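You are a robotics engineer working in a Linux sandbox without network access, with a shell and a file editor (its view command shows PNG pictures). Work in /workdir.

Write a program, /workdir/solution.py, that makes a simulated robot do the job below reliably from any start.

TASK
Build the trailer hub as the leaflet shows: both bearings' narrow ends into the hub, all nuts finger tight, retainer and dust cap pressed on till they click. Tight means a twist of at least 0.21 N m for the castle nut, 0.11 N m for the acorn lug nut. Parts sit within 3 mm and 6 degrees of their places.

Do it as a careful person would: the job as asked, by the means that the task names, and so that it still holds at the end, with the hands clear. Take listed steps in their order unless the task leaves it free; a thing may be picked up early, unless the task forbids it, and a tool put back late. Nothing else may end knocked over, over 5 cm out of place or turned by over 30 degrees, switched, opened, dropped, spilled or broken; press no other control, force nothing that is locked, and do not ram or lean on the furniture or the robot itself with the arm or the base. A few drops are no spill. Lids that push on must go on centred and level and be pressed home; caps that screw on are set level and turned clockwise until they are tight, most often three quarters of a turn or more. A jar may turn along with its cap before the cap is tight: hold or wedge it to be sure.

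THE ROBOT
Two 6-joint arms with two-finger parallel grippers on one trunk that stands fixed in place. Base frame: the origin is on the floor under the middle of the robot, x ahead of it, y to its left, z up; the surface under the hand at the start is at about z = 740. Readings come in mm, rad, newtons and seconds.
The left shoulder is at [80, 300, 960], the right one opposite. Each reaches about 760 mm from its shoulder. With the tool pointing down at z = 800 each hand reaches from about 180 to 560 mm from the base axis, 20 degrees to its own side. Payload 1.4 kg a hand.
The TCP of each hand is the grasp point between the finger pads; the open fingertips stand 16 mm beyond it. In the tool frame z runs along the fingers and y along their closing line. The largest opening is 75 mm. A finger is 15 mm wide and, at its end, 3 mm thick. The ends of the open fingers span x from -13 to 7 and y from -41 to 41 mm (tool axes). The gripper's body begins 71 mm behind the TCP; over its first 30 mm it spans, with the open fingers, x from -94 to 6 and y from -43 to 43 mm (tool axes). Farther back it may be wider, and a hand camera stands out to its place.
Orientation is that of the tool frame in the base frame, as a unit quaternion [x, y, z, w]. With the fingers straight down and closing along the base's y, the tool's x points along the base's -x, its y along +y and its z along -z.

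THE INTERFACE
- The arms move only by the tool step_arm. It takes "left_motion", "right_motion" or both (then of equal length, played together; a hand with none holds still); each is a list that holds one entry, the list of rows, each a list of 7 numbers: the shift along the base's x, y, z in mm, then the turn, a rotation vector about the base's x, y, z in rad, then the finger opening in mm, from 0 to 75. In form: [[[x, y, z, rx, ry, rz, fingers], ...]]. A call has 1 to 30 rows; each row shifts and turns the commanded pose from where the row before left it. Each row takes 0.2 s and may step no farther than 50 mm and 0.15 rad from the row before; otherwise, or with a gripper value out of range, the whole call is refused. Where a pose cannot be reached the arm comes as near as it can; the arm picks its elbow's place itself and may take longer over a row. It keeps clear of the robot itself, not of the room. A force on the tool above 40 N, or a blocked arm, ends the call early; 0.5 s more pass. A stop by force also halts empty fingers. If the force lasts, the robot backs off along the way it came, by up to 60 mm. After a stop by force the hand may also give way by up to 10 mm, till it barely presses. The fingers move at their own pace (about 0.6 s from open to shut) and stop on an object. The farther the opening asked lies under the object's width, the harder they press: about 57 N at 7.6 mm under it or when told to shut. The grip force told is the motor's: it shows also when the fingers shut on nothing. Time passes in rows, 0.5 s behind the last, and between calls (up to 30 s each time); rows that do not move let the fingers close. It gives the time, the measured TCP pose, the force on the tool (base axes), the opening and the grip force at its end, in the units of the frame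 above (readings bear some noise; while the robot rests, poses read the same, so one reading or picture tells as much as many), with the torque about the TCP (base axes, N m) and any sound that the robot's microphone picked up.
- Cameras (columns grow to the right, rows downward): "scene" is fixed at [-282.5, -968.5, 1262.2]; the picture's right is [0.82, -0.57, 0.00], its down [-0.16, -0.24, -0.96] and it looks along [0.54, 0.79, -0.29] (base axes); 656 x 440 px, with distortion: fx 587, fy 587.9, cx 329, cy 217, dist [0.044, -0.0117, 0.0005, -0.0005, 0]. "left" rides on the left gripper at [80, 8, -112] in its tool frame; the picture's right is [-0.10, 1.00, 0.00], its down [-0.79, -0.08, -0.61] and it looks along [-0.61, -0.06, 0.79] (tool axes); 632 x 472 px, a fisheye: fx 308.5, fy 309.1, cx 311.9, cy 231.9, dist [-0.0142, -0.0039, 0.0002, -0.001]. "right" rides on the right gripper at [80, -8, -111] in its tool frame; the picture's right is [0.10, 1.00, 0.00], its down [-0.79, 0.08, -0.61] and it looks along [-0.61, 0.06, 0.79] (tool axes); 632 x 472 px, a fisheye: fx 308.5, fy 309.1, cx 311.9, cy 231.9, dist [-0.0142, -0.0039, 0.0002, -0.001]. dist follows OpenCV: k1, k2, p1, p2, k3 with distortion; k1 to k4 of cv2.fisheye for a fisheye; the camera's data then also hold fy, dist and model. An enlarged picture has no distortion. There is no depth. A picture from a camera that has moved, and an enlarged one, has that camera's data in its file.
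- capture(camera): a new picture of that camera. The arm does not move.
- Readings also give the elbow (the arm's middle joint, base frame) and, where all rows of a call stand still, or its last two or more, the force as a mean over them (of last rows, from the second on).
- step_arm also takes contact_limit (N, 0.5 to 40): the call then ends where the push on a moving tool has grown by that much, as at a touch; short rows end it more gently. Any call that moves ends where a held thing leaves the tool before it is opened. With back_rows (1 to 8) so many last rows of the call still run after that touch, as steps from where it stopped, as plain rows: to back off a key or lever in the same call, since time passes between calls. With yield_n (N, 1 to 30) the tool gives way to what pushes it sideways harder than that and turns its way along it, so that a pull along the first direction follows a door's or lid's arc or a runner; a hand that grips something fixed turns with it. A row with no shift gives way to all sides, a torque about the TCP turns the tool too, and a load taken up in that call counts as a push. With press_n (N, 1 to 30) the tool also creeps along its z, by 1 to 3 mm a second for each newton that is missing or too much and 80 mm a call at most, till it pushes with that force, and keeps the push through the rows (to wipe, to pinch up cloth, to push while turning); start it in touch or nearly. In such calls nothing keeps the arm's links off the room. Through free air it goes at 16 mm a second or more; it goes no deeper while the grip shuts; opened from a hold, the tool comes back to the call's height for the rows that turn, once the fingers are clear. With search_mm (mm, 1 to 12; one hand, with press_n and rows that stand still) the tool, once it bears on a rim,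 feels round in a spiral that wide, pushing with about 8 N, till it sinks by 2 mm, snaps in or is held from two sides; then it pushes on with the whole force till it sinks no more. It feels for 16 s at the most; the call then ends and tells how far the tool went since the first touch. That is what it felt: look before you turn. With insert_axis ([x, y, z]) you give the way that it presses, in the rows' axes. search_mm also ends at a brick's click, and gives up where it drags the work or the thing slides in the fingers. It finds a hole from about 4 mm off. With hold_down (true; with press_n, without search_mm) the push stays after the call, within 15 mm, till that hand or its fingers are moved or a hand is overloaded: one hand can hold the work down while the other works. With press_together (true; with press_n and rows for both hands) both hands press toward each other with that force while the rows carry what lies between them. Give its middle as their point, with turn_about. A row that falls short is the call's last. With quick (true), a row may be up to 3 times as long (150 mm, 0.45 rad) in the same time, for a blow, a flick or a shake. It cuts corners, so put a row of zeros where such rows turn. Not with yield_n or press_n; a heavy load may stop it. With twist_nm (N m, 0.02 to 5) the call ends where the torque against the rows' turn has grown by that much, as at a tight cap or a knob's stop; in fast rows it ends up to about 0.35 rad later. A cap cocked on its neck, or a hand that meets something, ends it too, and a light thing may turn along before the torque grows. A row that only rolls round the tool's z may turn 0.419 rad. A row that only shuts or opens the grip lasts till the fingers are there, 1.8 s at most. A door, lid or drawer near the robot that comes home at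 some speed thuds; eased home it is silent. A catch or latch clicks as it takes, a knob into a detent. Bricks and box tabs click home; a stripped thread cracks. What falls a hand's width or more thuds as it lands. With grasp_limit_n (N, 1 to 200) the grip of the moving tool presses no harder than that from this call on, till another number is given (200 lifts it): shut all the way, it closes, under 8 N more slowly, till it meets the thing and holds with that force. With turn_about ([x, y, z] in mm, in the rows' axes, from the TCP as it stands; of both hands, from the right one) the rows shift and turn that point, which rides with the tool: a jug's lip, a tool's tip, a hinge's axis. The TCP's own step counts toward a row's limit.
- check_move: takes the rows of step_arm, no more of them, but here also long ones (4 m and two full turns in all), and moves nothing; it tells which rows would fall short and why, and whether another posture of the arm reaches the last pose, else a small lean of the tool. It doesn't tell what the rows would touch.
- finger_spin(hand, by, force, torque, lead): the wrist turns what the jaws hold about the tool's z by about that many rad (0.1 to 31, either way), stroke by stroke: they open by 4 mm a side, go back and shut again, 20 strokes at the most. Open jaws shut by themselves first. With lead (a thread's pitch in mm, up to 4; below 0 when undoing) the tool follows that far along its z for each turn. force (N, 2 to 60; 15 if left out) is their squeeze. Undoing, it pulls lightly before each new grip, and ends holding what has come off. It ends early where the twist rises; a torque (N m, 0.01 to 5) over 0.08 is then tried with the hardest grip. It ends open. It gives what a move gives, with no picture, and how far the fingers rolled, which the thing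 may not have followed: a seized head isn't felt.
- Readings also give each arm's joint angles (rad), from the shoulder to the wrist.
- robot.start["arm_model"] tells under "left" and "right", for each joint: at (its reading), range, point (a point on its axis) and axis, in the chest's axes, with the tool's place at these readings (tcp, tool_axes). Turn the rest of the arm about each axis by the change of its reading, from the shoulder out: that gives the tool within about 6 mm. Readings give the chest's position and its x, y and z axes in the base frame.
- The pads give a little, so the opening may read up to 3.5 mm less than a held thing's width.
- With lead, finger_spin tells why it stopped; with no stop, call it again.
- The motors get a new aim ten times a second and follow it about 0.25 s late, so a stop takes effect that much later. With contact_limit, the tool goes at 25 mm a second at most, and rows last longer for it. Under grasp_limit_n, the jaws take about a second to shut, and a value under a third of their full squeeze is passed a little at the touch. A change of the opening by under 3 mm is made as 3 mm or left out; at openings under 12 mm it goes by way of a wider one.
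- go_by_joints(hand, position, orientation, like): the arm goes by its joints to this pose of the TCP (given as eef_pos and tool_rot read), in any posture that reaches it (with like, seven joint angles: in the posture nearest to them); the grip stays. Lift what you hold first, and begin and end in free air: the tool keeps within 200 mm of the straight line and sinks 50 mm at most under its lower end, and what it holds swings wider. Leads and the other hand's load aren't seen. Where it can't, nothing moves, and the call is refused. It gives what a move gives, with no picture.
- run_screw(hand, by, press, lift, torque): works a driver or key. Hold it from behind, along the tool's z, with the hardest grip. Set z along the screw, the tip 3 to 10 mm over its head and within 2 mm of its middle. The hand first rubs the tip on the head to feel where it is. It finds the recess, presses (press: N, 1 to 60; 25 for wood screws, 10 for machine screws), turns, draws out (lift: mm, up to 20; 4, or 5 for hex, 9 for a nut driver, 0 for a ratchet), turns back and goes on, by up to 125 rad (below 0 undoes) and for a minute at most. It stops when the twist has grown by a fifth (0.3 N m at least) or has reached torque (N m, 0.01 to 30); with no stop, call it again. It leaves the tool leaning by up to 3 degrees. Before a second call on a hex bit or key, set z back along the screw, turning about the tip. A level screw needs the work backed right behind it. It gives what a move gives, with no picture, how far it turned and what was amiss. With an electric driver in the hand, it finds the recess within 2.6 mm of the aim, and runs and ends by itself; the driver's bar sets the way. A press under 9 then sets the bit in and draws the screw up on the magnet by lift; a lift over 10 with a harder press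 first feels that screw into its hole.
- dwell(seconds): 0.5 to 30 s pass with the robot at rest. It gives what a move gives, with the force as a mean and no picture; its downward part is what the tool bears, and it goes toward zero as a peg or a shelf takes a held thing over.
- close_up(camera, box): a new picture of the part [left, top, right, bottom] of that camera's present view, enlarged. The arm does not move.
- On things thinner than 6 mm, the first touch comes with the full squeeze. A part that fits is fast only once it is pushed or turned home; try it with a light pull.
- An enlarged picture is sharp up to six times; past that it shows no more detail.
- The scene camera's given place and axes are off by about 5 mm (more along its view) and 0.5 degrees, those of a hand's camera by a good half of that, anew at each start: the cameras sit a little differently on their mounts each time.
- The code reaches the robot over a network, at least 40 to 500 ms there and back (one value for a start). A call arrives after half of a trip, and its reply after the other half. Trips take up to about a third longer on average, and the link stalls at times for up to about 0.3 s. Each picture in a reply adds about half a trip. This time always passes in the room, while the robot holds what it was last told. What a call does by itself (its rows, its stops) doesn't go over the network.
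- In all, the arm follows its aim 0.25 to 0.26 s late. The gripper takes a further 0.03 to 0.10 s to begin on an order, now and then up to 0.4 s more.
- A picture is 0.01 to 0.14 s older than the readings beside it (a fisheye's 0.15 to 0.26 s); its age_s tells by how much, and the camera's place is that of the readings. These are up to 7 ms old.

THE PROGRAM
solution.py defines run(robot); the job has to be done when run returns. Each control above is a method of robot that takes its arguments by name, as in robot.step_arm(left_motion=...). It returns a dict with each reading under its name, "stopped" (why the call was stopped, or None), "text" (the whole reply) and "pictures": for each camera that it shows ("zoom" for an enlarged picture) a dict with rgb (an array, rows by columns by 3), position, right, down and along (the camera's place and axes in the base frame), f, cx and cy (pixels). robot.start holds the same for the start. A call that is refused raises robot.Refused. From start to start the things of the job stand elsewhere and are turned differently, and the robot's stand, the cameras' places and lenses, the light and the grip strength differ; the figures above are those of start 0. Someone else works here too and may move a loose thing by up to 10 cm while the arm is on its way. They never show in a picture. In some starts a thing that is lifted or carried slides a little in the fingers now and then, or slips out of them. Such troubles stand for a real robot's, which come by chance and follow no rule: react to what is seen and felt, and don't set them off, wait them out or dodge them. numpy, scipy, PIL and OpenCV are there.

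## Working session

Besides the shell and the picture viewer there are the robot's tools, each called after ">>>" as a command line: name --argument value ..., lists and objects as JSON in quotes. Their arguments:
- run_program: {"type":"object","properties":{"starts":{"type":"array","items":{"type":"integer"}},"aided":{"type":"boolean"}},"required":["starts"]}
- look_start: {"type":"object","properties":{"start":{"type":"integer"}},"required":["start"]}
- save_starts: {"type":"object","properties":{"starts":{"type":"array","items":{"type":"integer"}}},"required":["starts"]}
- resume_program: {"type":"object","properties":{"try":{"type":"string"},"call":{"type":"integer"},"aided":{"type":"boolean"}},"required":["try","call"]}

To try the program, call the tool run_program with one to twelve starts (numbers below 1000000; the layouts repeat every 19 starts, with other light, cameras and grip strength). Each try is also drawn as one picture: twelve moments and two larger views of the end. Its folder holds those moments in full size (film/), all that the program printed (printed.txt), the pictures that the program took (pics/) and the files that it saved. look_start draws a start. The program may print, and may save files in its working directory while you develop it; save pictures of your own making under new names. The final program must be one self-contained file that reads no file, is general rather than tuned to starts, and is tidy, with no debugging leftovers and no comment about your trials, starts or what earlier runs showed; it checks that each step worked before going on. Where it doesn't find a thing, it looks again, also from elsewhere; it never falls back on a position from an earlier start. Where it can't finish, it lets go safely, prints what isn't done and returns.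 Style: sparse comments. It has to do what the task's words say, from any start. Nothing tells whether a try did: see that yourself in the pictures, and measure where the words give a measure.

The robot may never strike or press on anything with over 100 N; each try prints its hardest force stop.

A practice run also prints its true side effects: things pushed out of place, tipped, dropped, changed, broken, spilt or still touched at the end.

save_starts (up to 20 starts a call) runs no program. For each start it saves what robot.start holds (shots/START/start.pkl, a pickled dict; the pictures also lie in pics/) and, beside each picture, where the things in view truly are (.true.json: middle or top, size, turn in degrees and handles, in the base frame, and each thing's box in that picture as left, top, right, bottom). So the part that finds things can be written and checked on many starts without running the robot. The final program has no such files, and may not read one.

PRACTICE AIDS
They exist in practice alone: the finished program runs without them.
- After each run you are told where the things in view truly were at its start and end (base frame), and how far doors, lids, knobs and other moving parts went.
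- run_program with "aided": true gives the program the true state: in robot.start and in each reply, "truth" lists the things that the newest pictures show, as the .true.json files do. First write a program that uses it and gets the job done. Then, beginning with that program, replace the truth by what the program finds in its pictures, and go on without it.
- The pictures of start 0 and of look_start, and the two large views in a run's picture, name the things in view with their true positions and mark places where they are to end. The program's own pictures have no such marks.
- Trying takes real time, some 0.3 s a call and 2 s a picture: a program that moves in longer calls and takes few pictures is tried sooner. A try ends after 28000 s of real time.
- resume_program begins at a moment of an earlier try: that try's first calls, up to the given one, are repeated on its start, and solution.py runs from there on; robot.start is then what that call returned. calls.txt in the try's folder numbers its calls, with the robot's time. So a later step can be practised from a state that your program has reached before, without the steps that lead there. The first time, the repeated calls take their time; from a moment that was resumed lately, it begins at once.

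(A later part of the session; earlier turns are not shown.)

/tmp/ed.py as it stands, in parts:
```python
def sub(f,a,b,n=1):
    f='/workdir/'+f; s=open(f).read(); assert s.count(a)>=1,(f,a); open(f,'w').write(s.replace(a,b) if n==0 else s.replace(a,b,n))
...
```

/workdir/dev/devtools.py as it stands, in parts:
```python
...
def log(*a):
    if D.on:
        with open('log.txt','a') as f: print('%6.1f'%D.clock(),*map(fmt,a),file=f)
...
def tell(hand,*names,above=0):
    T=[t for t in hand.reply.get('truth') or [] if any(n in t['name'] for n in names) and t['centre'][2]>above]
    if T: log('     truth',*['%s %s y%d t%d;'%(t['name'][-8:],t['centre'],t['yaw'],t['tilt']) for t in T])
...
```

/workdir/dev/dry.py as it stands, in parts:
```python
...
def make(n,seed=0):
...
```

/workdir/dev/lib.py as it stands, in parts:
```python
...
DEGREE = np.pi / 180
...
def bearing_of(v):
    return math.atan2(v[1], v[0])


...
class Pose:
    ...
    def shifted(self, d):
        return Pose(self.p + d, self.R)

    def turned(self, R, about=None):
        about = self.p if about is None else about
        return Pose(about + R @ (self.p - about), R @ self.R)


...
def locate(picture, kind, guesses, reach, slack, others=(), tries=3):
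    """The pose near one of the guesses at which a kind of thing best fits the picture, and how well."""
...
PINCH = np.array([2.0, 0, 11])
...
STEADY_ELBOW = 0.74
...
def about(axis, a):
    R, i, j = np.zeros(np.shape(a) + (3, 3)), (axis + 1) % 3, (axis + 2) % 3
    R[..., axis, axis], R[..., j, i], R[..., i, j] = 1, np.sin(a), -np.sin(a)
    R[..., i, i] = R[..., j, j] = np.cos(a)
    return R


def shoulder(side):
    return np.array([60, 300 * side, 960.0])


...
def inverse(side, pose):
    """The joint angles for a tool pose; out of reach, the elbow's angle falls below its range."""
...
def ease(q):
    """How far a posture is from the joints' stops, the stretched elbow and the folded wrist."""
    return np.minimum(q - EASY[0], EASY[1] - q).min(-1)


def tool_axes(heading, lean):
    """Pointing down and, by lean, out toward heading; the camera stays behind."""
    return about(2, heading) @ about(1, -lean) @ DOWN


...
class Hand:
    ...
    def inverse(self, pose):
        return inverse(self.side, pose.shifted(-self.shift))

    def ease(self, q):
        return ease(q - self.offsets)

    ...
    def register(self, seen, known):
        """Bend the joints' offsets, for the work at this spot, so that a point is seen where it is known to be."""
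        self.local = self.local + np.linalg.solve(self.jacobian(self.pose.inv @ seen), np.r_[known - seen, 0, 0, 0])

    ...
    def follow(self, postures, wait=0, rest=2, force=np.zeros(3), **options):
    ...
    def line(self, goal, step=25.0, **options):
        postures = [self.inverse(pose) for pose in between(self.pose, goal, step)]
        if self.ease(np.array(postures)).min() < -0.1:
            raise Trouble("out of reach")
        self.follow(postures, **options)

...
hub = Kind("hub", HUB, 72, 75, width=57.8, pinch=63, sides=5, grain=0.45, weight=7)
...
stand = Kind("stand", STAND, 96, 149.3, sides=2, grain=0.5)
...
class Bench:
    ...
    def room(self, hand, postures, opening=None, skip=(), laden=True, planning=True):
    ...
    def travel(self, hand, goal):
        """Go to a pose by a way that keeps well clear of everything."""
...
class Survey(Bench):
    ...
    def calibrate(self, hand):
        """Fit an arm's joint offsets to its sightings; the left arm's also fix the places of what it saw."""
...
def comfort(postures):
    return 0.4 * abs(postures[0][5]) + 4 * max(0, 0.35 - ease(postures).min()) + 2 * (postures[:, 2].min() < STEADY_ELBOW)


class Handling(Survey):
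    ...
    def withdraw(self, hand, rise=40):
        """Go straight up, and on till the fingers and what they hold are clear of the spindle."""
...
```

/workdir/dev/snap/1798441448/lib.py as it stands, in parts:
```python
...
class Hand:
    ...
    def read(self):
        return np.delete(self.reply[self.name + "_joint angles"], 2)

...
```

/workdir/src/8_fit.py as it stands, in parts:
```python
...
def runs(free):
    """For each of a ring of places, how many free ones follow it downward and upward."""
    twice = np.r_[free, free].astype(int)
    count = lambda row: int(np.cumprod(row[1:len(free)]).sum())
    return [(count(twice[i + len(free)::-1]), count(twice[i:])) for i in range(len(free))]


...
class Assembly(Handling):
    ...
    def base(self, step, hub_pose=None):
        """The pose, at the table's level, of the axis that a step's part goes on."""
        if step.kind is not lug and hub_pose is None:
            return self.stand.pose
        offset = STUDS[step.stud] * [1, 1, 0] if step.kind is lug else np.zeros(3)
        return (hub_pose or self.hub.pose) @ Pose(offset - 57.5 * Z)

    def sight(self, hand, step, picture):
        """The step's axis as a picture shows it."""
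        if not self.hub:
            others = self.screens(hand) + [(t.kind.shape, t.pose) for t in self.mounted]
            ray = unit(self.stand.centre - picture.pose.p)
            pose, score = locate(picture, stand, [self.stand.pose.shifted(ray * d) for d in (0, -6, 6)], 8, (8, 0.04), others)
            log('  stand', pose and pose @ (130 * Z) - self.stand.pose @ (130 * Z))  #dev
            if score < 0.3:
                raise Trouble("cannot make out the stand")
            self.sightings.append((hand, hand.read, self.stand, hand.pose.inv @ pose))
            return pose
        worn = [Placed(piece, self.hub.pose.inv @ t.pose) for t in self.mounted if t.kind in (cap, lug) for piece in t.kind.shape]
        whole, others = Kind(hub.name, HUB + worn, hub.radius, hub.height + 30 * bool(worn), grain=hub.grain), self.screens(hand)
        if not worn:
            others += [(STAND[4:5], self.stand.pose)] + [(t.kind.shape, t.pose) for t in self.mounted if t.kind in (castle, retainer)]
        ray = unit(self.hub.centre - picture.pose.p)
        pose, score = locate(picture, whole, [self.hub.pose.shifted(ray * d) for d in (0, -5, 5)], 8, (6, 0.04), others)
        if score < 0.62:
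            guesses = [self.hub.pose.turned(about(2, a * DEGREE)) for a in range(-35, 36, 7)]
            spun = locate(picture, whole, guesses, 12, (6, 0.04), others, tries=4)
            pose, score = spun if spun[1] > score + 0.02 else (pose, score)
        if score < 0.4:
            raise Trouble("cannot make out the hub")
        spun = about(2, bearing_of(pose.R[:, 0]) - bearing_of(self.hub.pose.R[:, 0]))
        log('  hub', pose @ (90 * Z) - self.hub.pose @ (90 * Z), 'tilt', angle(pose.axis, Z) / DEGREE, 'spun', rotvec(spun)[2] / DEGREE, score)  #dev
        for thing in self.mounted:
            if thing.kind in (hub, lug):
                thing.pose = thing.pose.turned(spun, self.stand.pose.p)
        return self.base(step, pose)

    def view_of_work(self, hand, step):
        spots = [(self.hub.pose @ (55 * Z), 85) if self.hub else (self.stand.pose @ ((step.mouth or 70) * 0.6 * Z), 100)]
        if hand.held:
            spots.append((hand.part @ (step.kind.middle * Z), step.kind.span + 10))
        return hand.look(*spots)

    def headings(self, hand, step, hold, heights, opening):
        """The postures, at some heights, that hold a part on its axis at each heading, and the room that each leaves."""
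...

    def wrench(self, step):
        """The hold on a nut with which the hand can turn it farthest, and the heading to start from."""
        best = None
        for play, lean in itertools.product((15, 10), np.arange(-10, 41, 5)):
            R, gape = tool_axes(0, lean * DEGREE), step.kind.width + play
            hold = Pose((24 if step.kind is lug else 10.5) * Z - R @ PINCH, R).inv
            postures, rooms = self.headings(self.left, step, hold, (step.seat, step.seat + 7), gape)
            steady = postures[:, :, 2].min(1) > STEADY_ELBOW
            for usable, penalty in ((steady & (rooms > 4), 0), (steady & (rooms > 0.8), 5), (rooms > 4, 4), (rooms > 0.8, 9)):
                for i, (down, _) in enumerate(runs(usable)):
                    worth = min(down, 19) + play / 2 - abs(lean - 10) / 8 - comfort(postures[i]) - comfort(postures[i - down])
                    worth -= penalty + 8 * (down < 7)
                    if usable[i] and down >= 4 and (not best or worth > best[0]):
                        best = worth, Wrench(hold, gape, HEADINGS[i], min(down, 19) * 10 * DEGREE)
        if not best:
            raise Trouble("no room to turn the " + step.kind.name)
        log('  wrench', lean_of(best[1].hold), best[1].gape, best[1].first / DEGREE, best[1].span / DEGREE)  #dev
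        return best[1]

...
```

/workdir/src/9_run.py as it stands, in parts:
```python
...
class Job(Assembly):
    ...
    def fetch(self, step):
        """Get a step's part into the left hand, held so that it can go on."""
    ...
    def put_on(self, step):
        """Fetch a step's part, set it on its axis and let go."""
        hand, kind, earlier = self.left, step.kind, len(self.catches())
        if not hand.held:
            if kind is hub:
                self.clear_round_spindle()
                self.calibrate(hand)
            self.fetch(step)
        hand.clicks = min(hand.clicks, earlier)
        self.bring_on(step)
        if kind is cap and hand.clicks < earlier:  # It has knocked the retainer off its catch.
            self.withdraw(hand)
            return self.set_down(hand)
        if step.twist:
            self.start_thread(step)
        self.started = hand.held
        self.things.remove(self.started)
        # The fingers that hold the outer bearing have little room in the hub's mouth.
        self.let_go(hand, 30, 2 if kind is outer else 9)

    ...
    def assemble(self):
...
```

```bash
cd /workdir/dev; grep -E "wrench" /tmp/dry/9/log.txt; cat > t_w.py <<'E'
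from dry import *
import dry
class D2(Dry):
    def wrench(s,step):
        for play in (15,10):
            out=[]
            for lean in np.arange(-10,51,5):
                R,gape=tool_axes(0,lean*DEGREE),step.kind.width+play
                hold=Pose((24 if step.kind is lug else 10.5)*Z-R@PINCH,R).inv
                P,rooms=s.headings(s.left,step,hold,(step.seat,step.seat+7),gape); st=P[:,:,2].min(1)>STEADY_ELBOW
                out.append('%d:'%lean+'/'.join(str(max([d for (d,_),u in zip(runs(us),us) if u],default=0)) for us in (st&(rooms>4),st&(rooms>.8),rooms>4,rooms>.8)))
            print(step.kind.name,play,' '.join(o for o in out if not o.endswith(':0/0/0/0')))
        return super().wrench(step)
dry.Dry=D2; B=make(9); B.assemble(); print(B.bumps)
E
python3 t_w.py
```

```text
 310.3   wrench 30 43.60 50.00 130.00
 310.3   wrench 30 43.60 50.00 130.00
 505.9   wrench 35 29.10 350.00 70.00
 505.9   wrench 35 29.10 350.00 70.00
 576.7   wrench 40 34.10 60.00 130.00
 576.7   wrench 40 34.10 60.00 130.00
 674.2   wrench 30 34.10 10.00 40.00
 674.2   wrench 30 34.10 10.00 40.00
 791.3   wrench 25 29.10 60.00 170.00
 791.3   wrench 25 29.10 60.00 170.00
 889.2   wrench 25 29.10 10.00 70.00
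 889.2   wrench 25 29.10 10.00 70.00
castle nut 15 -10:0/0/1/1 15:0/0/2/2 20:9/9/11/11 25:11/11/13/13 30:13/13/14/14 35:13/13/14/14 40:14/14/15/15 45:14/14/15/15 50:14/14/15/15
castle nut 10 -10:0/0/1/1 15:0/0/2/2 20:9/9/11/11 25:11/11/13/13 30:13/13/14/14 35:13/13/14/14 40:14/14/15/15 45:14/14/15/15 50:14/14/15/15
castle nut 15 -10:0/0/1/1 15:0/0/2/2 20:9/9/11/11 25:11/11/13/13 30:13/13/14/14 35:13/13/14/14 40:14/14/15/15 45:14/14/15/15 50:14/14/15/15
castle nut 10 -10:0/0/1/1 15:0/0/2/2 20:9/9/11/11 25:11/11/13/13 30:13/13/14/14 35:13/13/14/14 40:14/14/15/15 45:14/14/15/15 50:14/14/15/15
lug nut 15 -10:0/0/1/1 20:2/6/2/9 25:2/5/2/6 30:2/6/2/7 35:6/7/6/7 40:6/7/6/7 45:6/7/6/7 50:6/7/6/7
lug nut 10 -10:0/0/1/1 20:3/6/4/10 25:5/10/6/12 30:6/7/7/8 35:7/7/7/7 40:7/7/7/7 45:7/7/7/7 50:7/7/7/7
lug nut 15 -10:0/0/1/1 20:2/6/2/9 25:2/5/2/6 30:2/6/2/7 35:6/7/6/7 40:6/7/6/7 45:6/7/6/7 50:6/7/6/7
lug nut 10 -10:0/0/1/1 20:3/6/4/10 25:5/10/6/12 30:6/7/7/8 35:7/7/7/7 40:7/7/7/7 45:7/7/7/7 50:7/7/7/7
lug nut 15 -10:3/3/3/3 -5:3/3/3/3 0:4/4/4/4 5:5/5/8/8 10:8/9/8/9 15:4/8/4/8 20:4/8/4/8 25:6/14/6/14 30:8/13/8/13 35:12/13/12/13 40:13/13/13/13 45:13/13/13/13 50:13/13/13/13
lug nut 10 -10:3/3/3/3 -5:3/3/3/3 0:4/4/4/4 5:5/5/8/8 10:9/10/9/10 15:8/9/8/9 20:6/18/6/18 25:14/18/14/18 30:13/14/13/14 35:13/14/13/14 40:13/14/13/14 45:13/14/13/14 50:13/14/13/14
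lug nut 15 -10:3/3/3/3 -5:3/3/3/3 0:4/4/4/4 5:5/5/8/8 10:8/9/8/9 15:4/8/4/8 20:4/8/4/8 25:6/14/6/14 30:8/13/8/13 35:12/13/12/13 40:13/13/13/13 45:13/13/13/13 50:13/13/13/13
lug nut 10 -10:3/3/3/3 -5:3/3/3/3 0:4/4/4/4 5:5/5/8/8 10:9/10/9/10 15:8/9/8/9 20:6/18/6/18 25:14/18/14/18 30:13/14/13/14 35:13/14/13/14 40:13/14/13/14 45:13/14/13/14 50:13/14/13/14
lug nut 15 30:3/4/3/5 35:3/3/3/3 40:1/3/1/3 45:0/1/0/1
lug nut 10 30:3/5/3/6 35:2/3/2/3 40:1/3/1/3 45:0/1/0/1
lug nut 15 30:3/4/3/5 35:3/3/3/3 40:1/3/1/3 45:0/1/0/1
lug nut 10 30:3/5/3/6 35:2/3/2/3 40:1/3/1/3 45:0/1/0/1
lug nut 15 -10:3/3/3/3 -5:4/4/4/4 0:6/6/6/6 5:6/7/6/7 10:7/7/7/7 15:3/6/3/6 20:5/8/5/8 25:7/17/7/17 30:10/16/10/16 35:15/16/15/16 40:15/16/15/16 45:15/16/15/16 50:15/16/15/16
lug nut 10 -10:3/3/3/3 -5:4/4/4/4 0:6/6/6/6 5:7/8/7/8 10:7/8/7/8 15:6/8/6/8 20:5/19/5/19 25:17/19/17/19 30:16/17/16/17 35:16/17/16/17 40:16/17/16/17 45:16/17/16/17 50:16/17/16/17
lug nut 15 -10:3/3/3/3 -5:4/4/4/4 0:6/6/6/6 5:6/7/6/7 10:7/7/7/7 15:3/6/3/6 20:5/8/5/8 25:7/17/7/17 30:10/16/10/16 35:15/16/15/16 40:15/16/15/16 45:15/16/15/16 50:15/16/15/16
lug nut 10 -10:3/3/3/3 -5:4/4/4/4 0:6/6/6/6 5:7/8/7/8 10:7/8/7/8 15:6/8/6/8 20:5/19/5/19 25:17/19/17/19 30:16/17/16/17 35:16/17/16/17 40:16/17/16/17 45:16/17/16/17 50:16/17/16/17
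lug nut 15 25:0/1/1/2 30:1/2/2/3 35:2/3/3/4 40:3/4/3/4 45:3/4/3/4 50:3/4/3/4
lug nut 10 25:1/6/2/8 30:2/3/3/4 35:3/4/4/5 40:4/5/4/5 45:4/5/4/5 50:4/5/4/5
lug nut 15 25:0/1/1/2 30:1/2/2/3 35:2/3/3/4 40:3/4/3/4 45:3/4/3/4 50:3/4/3/4
lug nut 10 25:1/6/2/8 30:2/3/3/4 35:3/4/4/5 40:4/5/4/5 45:4/5/4/5 50:4/5/4/5
[(-4, 'grease seal', ['bring_on', 'bring_on', 'sink']), (-9, 'castle nut', ['tighten', 'tighten', 'twist']), (-10, 'castle nut', ['run_down', 'screw', 'screw']), (-4, 'lug nut', ['tighten', 'tighten', 'twist'])]
```

```bash
cd /workdir; cat > /tmp/e4.py <<'E'
exec(open('/tmp/ed.py').read())
F='src/8_fit.py'
sub(F,'''        for thing in self.mounted:
            if thing.kind in (hub, lug):
                thing.pose = thing.pose.turned(spun, self.stand.pose.p)
        return self.base(step, pose)
''','''        self.note_spin(spun)
        return self.base(step, pose)

    def note_spin(self, spun):
        for thing in self.mounted:
            if thing.kind in (hub, lug):
                thing.pose = thing.pose.turned(spun, self.stand.pose.p)
''')
sub(F,'''        if score < 0.62:
            guesses = [self.hub.pose.turned(about(2, a * DEGREE)) for a in range(-35, 36, 7)]
            spun = locate(picture, whole, guesses, 12, (6, 0.04), others, tries=4)
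            pose, score = spun if spun[1] > score + 0.02 else (pose, score)
''','''        for enough, widest, margin in ((0.62, 35, 0.02), (0.47, 105, 0.08))[:1 + bool(worn)]:
            if score < enough:
                guesses = [self.hub.pose.turned(about(2, a * DEGREE)) for a in range(-widest, widest + 1, 7)]
                spun = locate(picture, whole, guesses, 12, (6, 0.04), others, tries=4)
                pose, score = spun if spun[1] > score + margin else (pose, score)
''')
sub(F,'''    def wrench(self, step):''','''    def bring_round(self, step):
        """Turn the hub till a step's stud is within easy reach."""
        centre = self.stand.pose.p

        def distance(arc):
            return np.linalg.norm((self.base(step).turned(about(2, arc), centre).p - shoulder(1))[:2])

        near = max(465, np.linalg.norm((centre - shoulder(1))[:2]) - 5)
        for _ in range(3):
            if distance(0) > near + 20:
                self.spin_hub(next(a for a in sorted(np.arange(-130, 131, 5) * DEGREE, key=abs) if distance(a) < near))

    def spin_hub(self, arc):
        """Take a stud or its nut between the open fingers and lead it round by an arc."""
        hand, centre, options = self.left, self.stand.pose.p, []
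        arc, turning = np.clip(arc, -1.3, 1.3), [t for t in self.mounted if t.kind in (hub, lug)]
        for step, lean in itertools.product((step for step in self.steps if step.kind is lug), (15, 25, 35)):
            point = self.base(step) @ (122 * Z)
            R = tool_axes(bearing_of(centre - point), lean * DEGREE)
            poses = [Pose(point - R @ PINCH, R).turned(about(2, a), centre) for a in np.linspace(0, arc + np.sign(arc) * 0.13, 14)]
            postures = np.array([hand.inverse(pose) for pose in poses])
            if hand.ease(postures).min() > 0.1 and self.room(hand, postures, 36, turning).min() > 3:
                options.append((comfort(postures) + comfort(postures[::-1]) + abs(lean - 22) / 30, step, poses))
        if not options:
            return
        _, step, poses = min(options, key=lambda option: option[0])
        hand.opening = 36.0 if step.thing else 28.0
        self.travel(hand, poses[0].shifted(38 * Z))
        before = self.hub.pose.R
        hand.register(self.sight(hand, step, self.view_of_work(hand, step)) @ (120 * Z), self.base(step) @ (120 * Z))
        poses = [pose.turned(self.hub.pose.R @ before.T, centre) for pose in poses]
        hand.line(poses[0], step=8)
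        hand.follow([hand.inverse(pose) for pose in poses[1:] + poses[-2:-1]])
        self.note_spin(about(2, arc))
        self.withdraw(hand, 38)
        log('  spun hub', arc / DEGREE, step.stud, bool(step.thing))  #dev
        self.sight(hand, step, self.view_of_work(hand, step))
        import devtools; devtools.tell(hand, 'wheel hub')  #dev

    def wrench(self, step):''')
sub('src/9_run.py','''                self.calibrate(hand)
            self.fetch(step)''','''                self.calibrate(hand)
            if kind is lug and self.setbacks < 4:
                self.bring_round(step)
            self.fetch(step)''')
E
python3 /tmp/e4.py; python3 build.py; python3 dev/names.py dev/lib.py; grep -n "def tell" -A8 dev/devtools.py; cd dev; (python3 dry.py 0 1 7 9 > /tmp/d1.txt 2>&1 &); python3 dry.py 0 12 16 15; sleep 15; cat /tmp/d1.txt; grep -E "spun hub|wrench" /tmp/dry/{9,1}/log.txt | uniq
```

```text
unused globals ['run']
unknown attrs {'words'}
never read {'__matmul__', 'run', 'truth', 'clock'}
43:def tell(hand,*names,above=0):
44-    T=[t for t in hand.reply.get('truth') or [] if any(n in t['name'] for n in names) and t['centre'][2]>above]
45-    if T: log('     truth',*['%s %s y%d t%d;'%(t['name'][-8:],t['centre'],t['yaw'],t['tilt']) for t in T])
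46-def compare(hand,step,target):
47-    key={'inner bearing':'bearing','outer bearing':'bearing','hub':'wheel hub'}.get(step.kind.name,step.kind.name)
48-    c=hand.part@np.array([0,0,step.kind.middle]); T=[t for t in truth_of(hand) if key in t['name']]
49-    if not T: return
50-    t=min(T,key=lambda t:np.linalg.norm(np.array(t['centre'])-c)); H=[(t['centre'],t['yaw']) for t in truth_of(hand) if 'wheel hub' in t['name']]
51-    log('     cmp',step.kind.name,'rel',c-target.p,'true',t['centre'],'tilt',t['tilt'],'hub',H,'toolx',hand.pose.R[:,0])
12 13 OK t863 p131 cpu43 GRE-15 INN+15 re:lug re:lug HUB+25 OUT+35 re:was WAS+15 CAS+15 w15/190 RET+15 DUS+15 LUG-45 w15/150 LUG-45 w10/160 re:lug LUG+15 w15/140 re:lug LUG-35 w10/160 re:lug LUG-35 w15/150 BUMPS [(-12, 'lug nut', ['put_on', 'bring_round', 'spin_hub'])]
16 13 OK t972 p139 cpu44 GRE-15 INN+15 re:lug HUB+25 OUT+35 re:was WAS+15 re:cas CAS+15 w15/190 re:ret RET+15 DUS+15 LUG+15 w15/120 re:lug LUG-35 w15/110 re:lug LUG-45 w15/120 re:lug LUG-35 w15/110 re:lug LUG+15 w15/130 BUMPS [(-13, 'lug nut', ['put_on', 'bring_round', 'spin_hub'])]
15 13 OK t858 p129 cpu39 GRE-15 INN+15 re:cas HUB+25 OUT+35 re:was WAS+15 CAS+15 w15/190 RET+25 DUS+15 LUG-45 w15/120 re:lug LUG-45 w15/110 re:lug LUG-35 w15/150 re:lug LUG+15 w15/160 re:lug LUG-35 w15/150 BUMPS [(-11, 'lug nut', ['put_on', 'bring_round', 'spin_hub'])]
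1 13 OK t956 p136 cpu41 re:gre GRE-15 INN+25 re:lug HUB+25 re:out OUT+15 re:was WAS+15 CAS+15 w15/190 RET+15 DUS+15 LUG+15 w15/120 LUG-45 w15/110 re:lug LUG+15 w15/120 re:lug LUG-45 w15/110 re:lug LUG+15 w15/120 BUMPS [(-12, 'lug nut', ['put_on', 'bring_round', 'spin_hub'])]
7 13 OK t845 p130 cpu44 GRE-15 INN+15 re:ret re:lug re:lug HUB+25 OUT+25 WAS+35 CAS+15 w15/190 RET+15 DUS+15 LUG+15 w15/140 LUG-45 w10/150 re:lug LUG-45 w15/130 re:lug LUG+15 w10/150 re:lug LUG+15 w15/140 BUMPS [(-12, 'lug nut', ['put_on', 'bring_round', 'spin_hub'])]
9 13 OK t957 p132 cpu40 GRE-25 INN+25 NUDGE HUB+25 OUT+35 re:was WAS+25 re:cas CAS+25 w15/130 re:ret RET+25 DUS+25 LUG-45 w10/70 LUG-45 w15/130 re:lug LUG+25 w10/70 re:lug LUG-45 w15/120 re:lug LUG-45 w15/70 BUMPS [(-12, 'lug nut', ['put_on', 'bring_round', 'spin_hub'])]
/tmp/dry/9/log.txt: 310.3   wrench 30 43.60 50.00 130.00
/tmp/dry/9/log.txt: 505.9   wrench 35 29.10 350.00 70.00
/tmp/dry/9/log.txt: 576.7   wrench 40 34.10 60.00 130.00
/tmp/dry/9/log.txt: 622.9   spun hub 74.48 2 False
/tmp/dry/9/log.txt: 693.6   wrench 35 29.10 350.00 70.00
/tmp/dry/9/log.txt: 797.9   wrench 35 34.10 60.00 120.00
/tmp/dry/9/log.txt: 841.3   spun hub 74.48 1 True
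/tmp/dry/9/log.txt: 910.0   wrench 35 34.10 350.00 70.00
/tmp/dry/1/log.txt: 333.3   wrench 10 43.60 70.00 190.00
/tmp/dry/1/log.txt: 454.1   spun hub 65.00 3 False
/tmp/dry/1/log.txt: 482.8   wrench 10 34.10 100.00 120.00
/tmp/dry/1/log.txt: 554.8   wrench 10 34.10 330.00 110.00
/tmp/dry/1/log.txt: 606.8   spun hub 74.48 2 False
/tmp/dry/1/log.txt: 675.8   wrench 10 34.10 100.00 120.00
/tmp/dry/1/log.txt: 787.5   wrench 10 34.10 330.00 110.00
/tmp/dry/1/log.txt: 839.3   spun hub 70.00 1 True
/tmp/dry/1/log.txt: 912.2   wrench 10 34.10 100.00 120.00
```

```bash
cd /workdir; ls; wc -l src/*.py; cat dev/x18.py; cat build.py
```

```text
build.py
dev
lg.sh
m.sh
pics
raw.sh
runs
shots
sk.py
solution.py
src
st.sh
start0
tt.py
    79 src/1_geometry.py
   184 src/2_shapes.py
   156 src/3_pictures.py
   301 src/4_arm.py
   121 src/5_room.py
    97 src/6_job.py
   437 src/6b_survey.py
   452 src/7_skills.py
   458 src/8_fit.py
   339 src/9_run.py
  2624 total
from aid import *
import devtools, traceback, time, os
class Abort(Exception): pass
def wall():
    open('tick','w').close(); return os.stat('tick').st_mtime
class Timed(Counter):
    def __getattr__(s,k):
        f=Counter.__getattr__(s,k)
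        def g(**kw):
            if wall()-T0[0]>WALL*60: raise Abort('wall')
            return f(**kw)
        return g
class Dev(Job):
    troubles=0
    def checkpoint(self,name):
        if name=='trouble':
            self.troubles+=1; name='trouble%d'%self.troubles
        try: save(self,name)
        except Exception as e: log('nosave',repr(e))
        log('WALL',int(wall()-T0[0]))
        if self.troubles>=LIMIT or len(self.mounted)>=UPTO: raise Abort(name)
LIMIT,UPTO,WALL,T0=12,99,185,[0]
def run(robot):
    T0[0]=wall(); job=Dev(Timed(robot))
    try:
        try: job.build(); print('DONE troubles',job.troubles,'cpu',int(time.process_time()))
        except MISHAPS as t: print('Stopped',t,len(job.mounted)); log(traceback.format_exc())
        job.leave()
    except Exception as e:
        log(traceback.format_exc()); print('END',repr(e),len(job.mounted),'troubles',job.troubles,'min',int((wall()-T0[0])/60))
import sys,glob,re
src=''.join(open(f).read() for f in sorted(glob.glob('/workdir/src/*.py')))
open('/workdir/dev/lib.py','w').write(src)
if len(sys.argv)>1 and sys.argv[1]=='final':
    out=''.join(l for l in src.splitlines(True) if not l.rstrip().endswith('#dev'))
    open('/workdir/solution.py','w').write(out.rstrip()+'\n')
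elif len(sys.argv)>1:
    import shutil,time,os
    d='/workdir/dev/snap/%d'%time.time(); os.makedirs(d,exist_ok=True); open(d+'/lib.py','w').write(src)
    open('/workdir/solution.py','w').write("import sys; sys.path[:0]=['%s','/workdir/dev']\nfrom lib import *\nfrom devtools import *\n"%d+open(sys.argv[1]).read())
```

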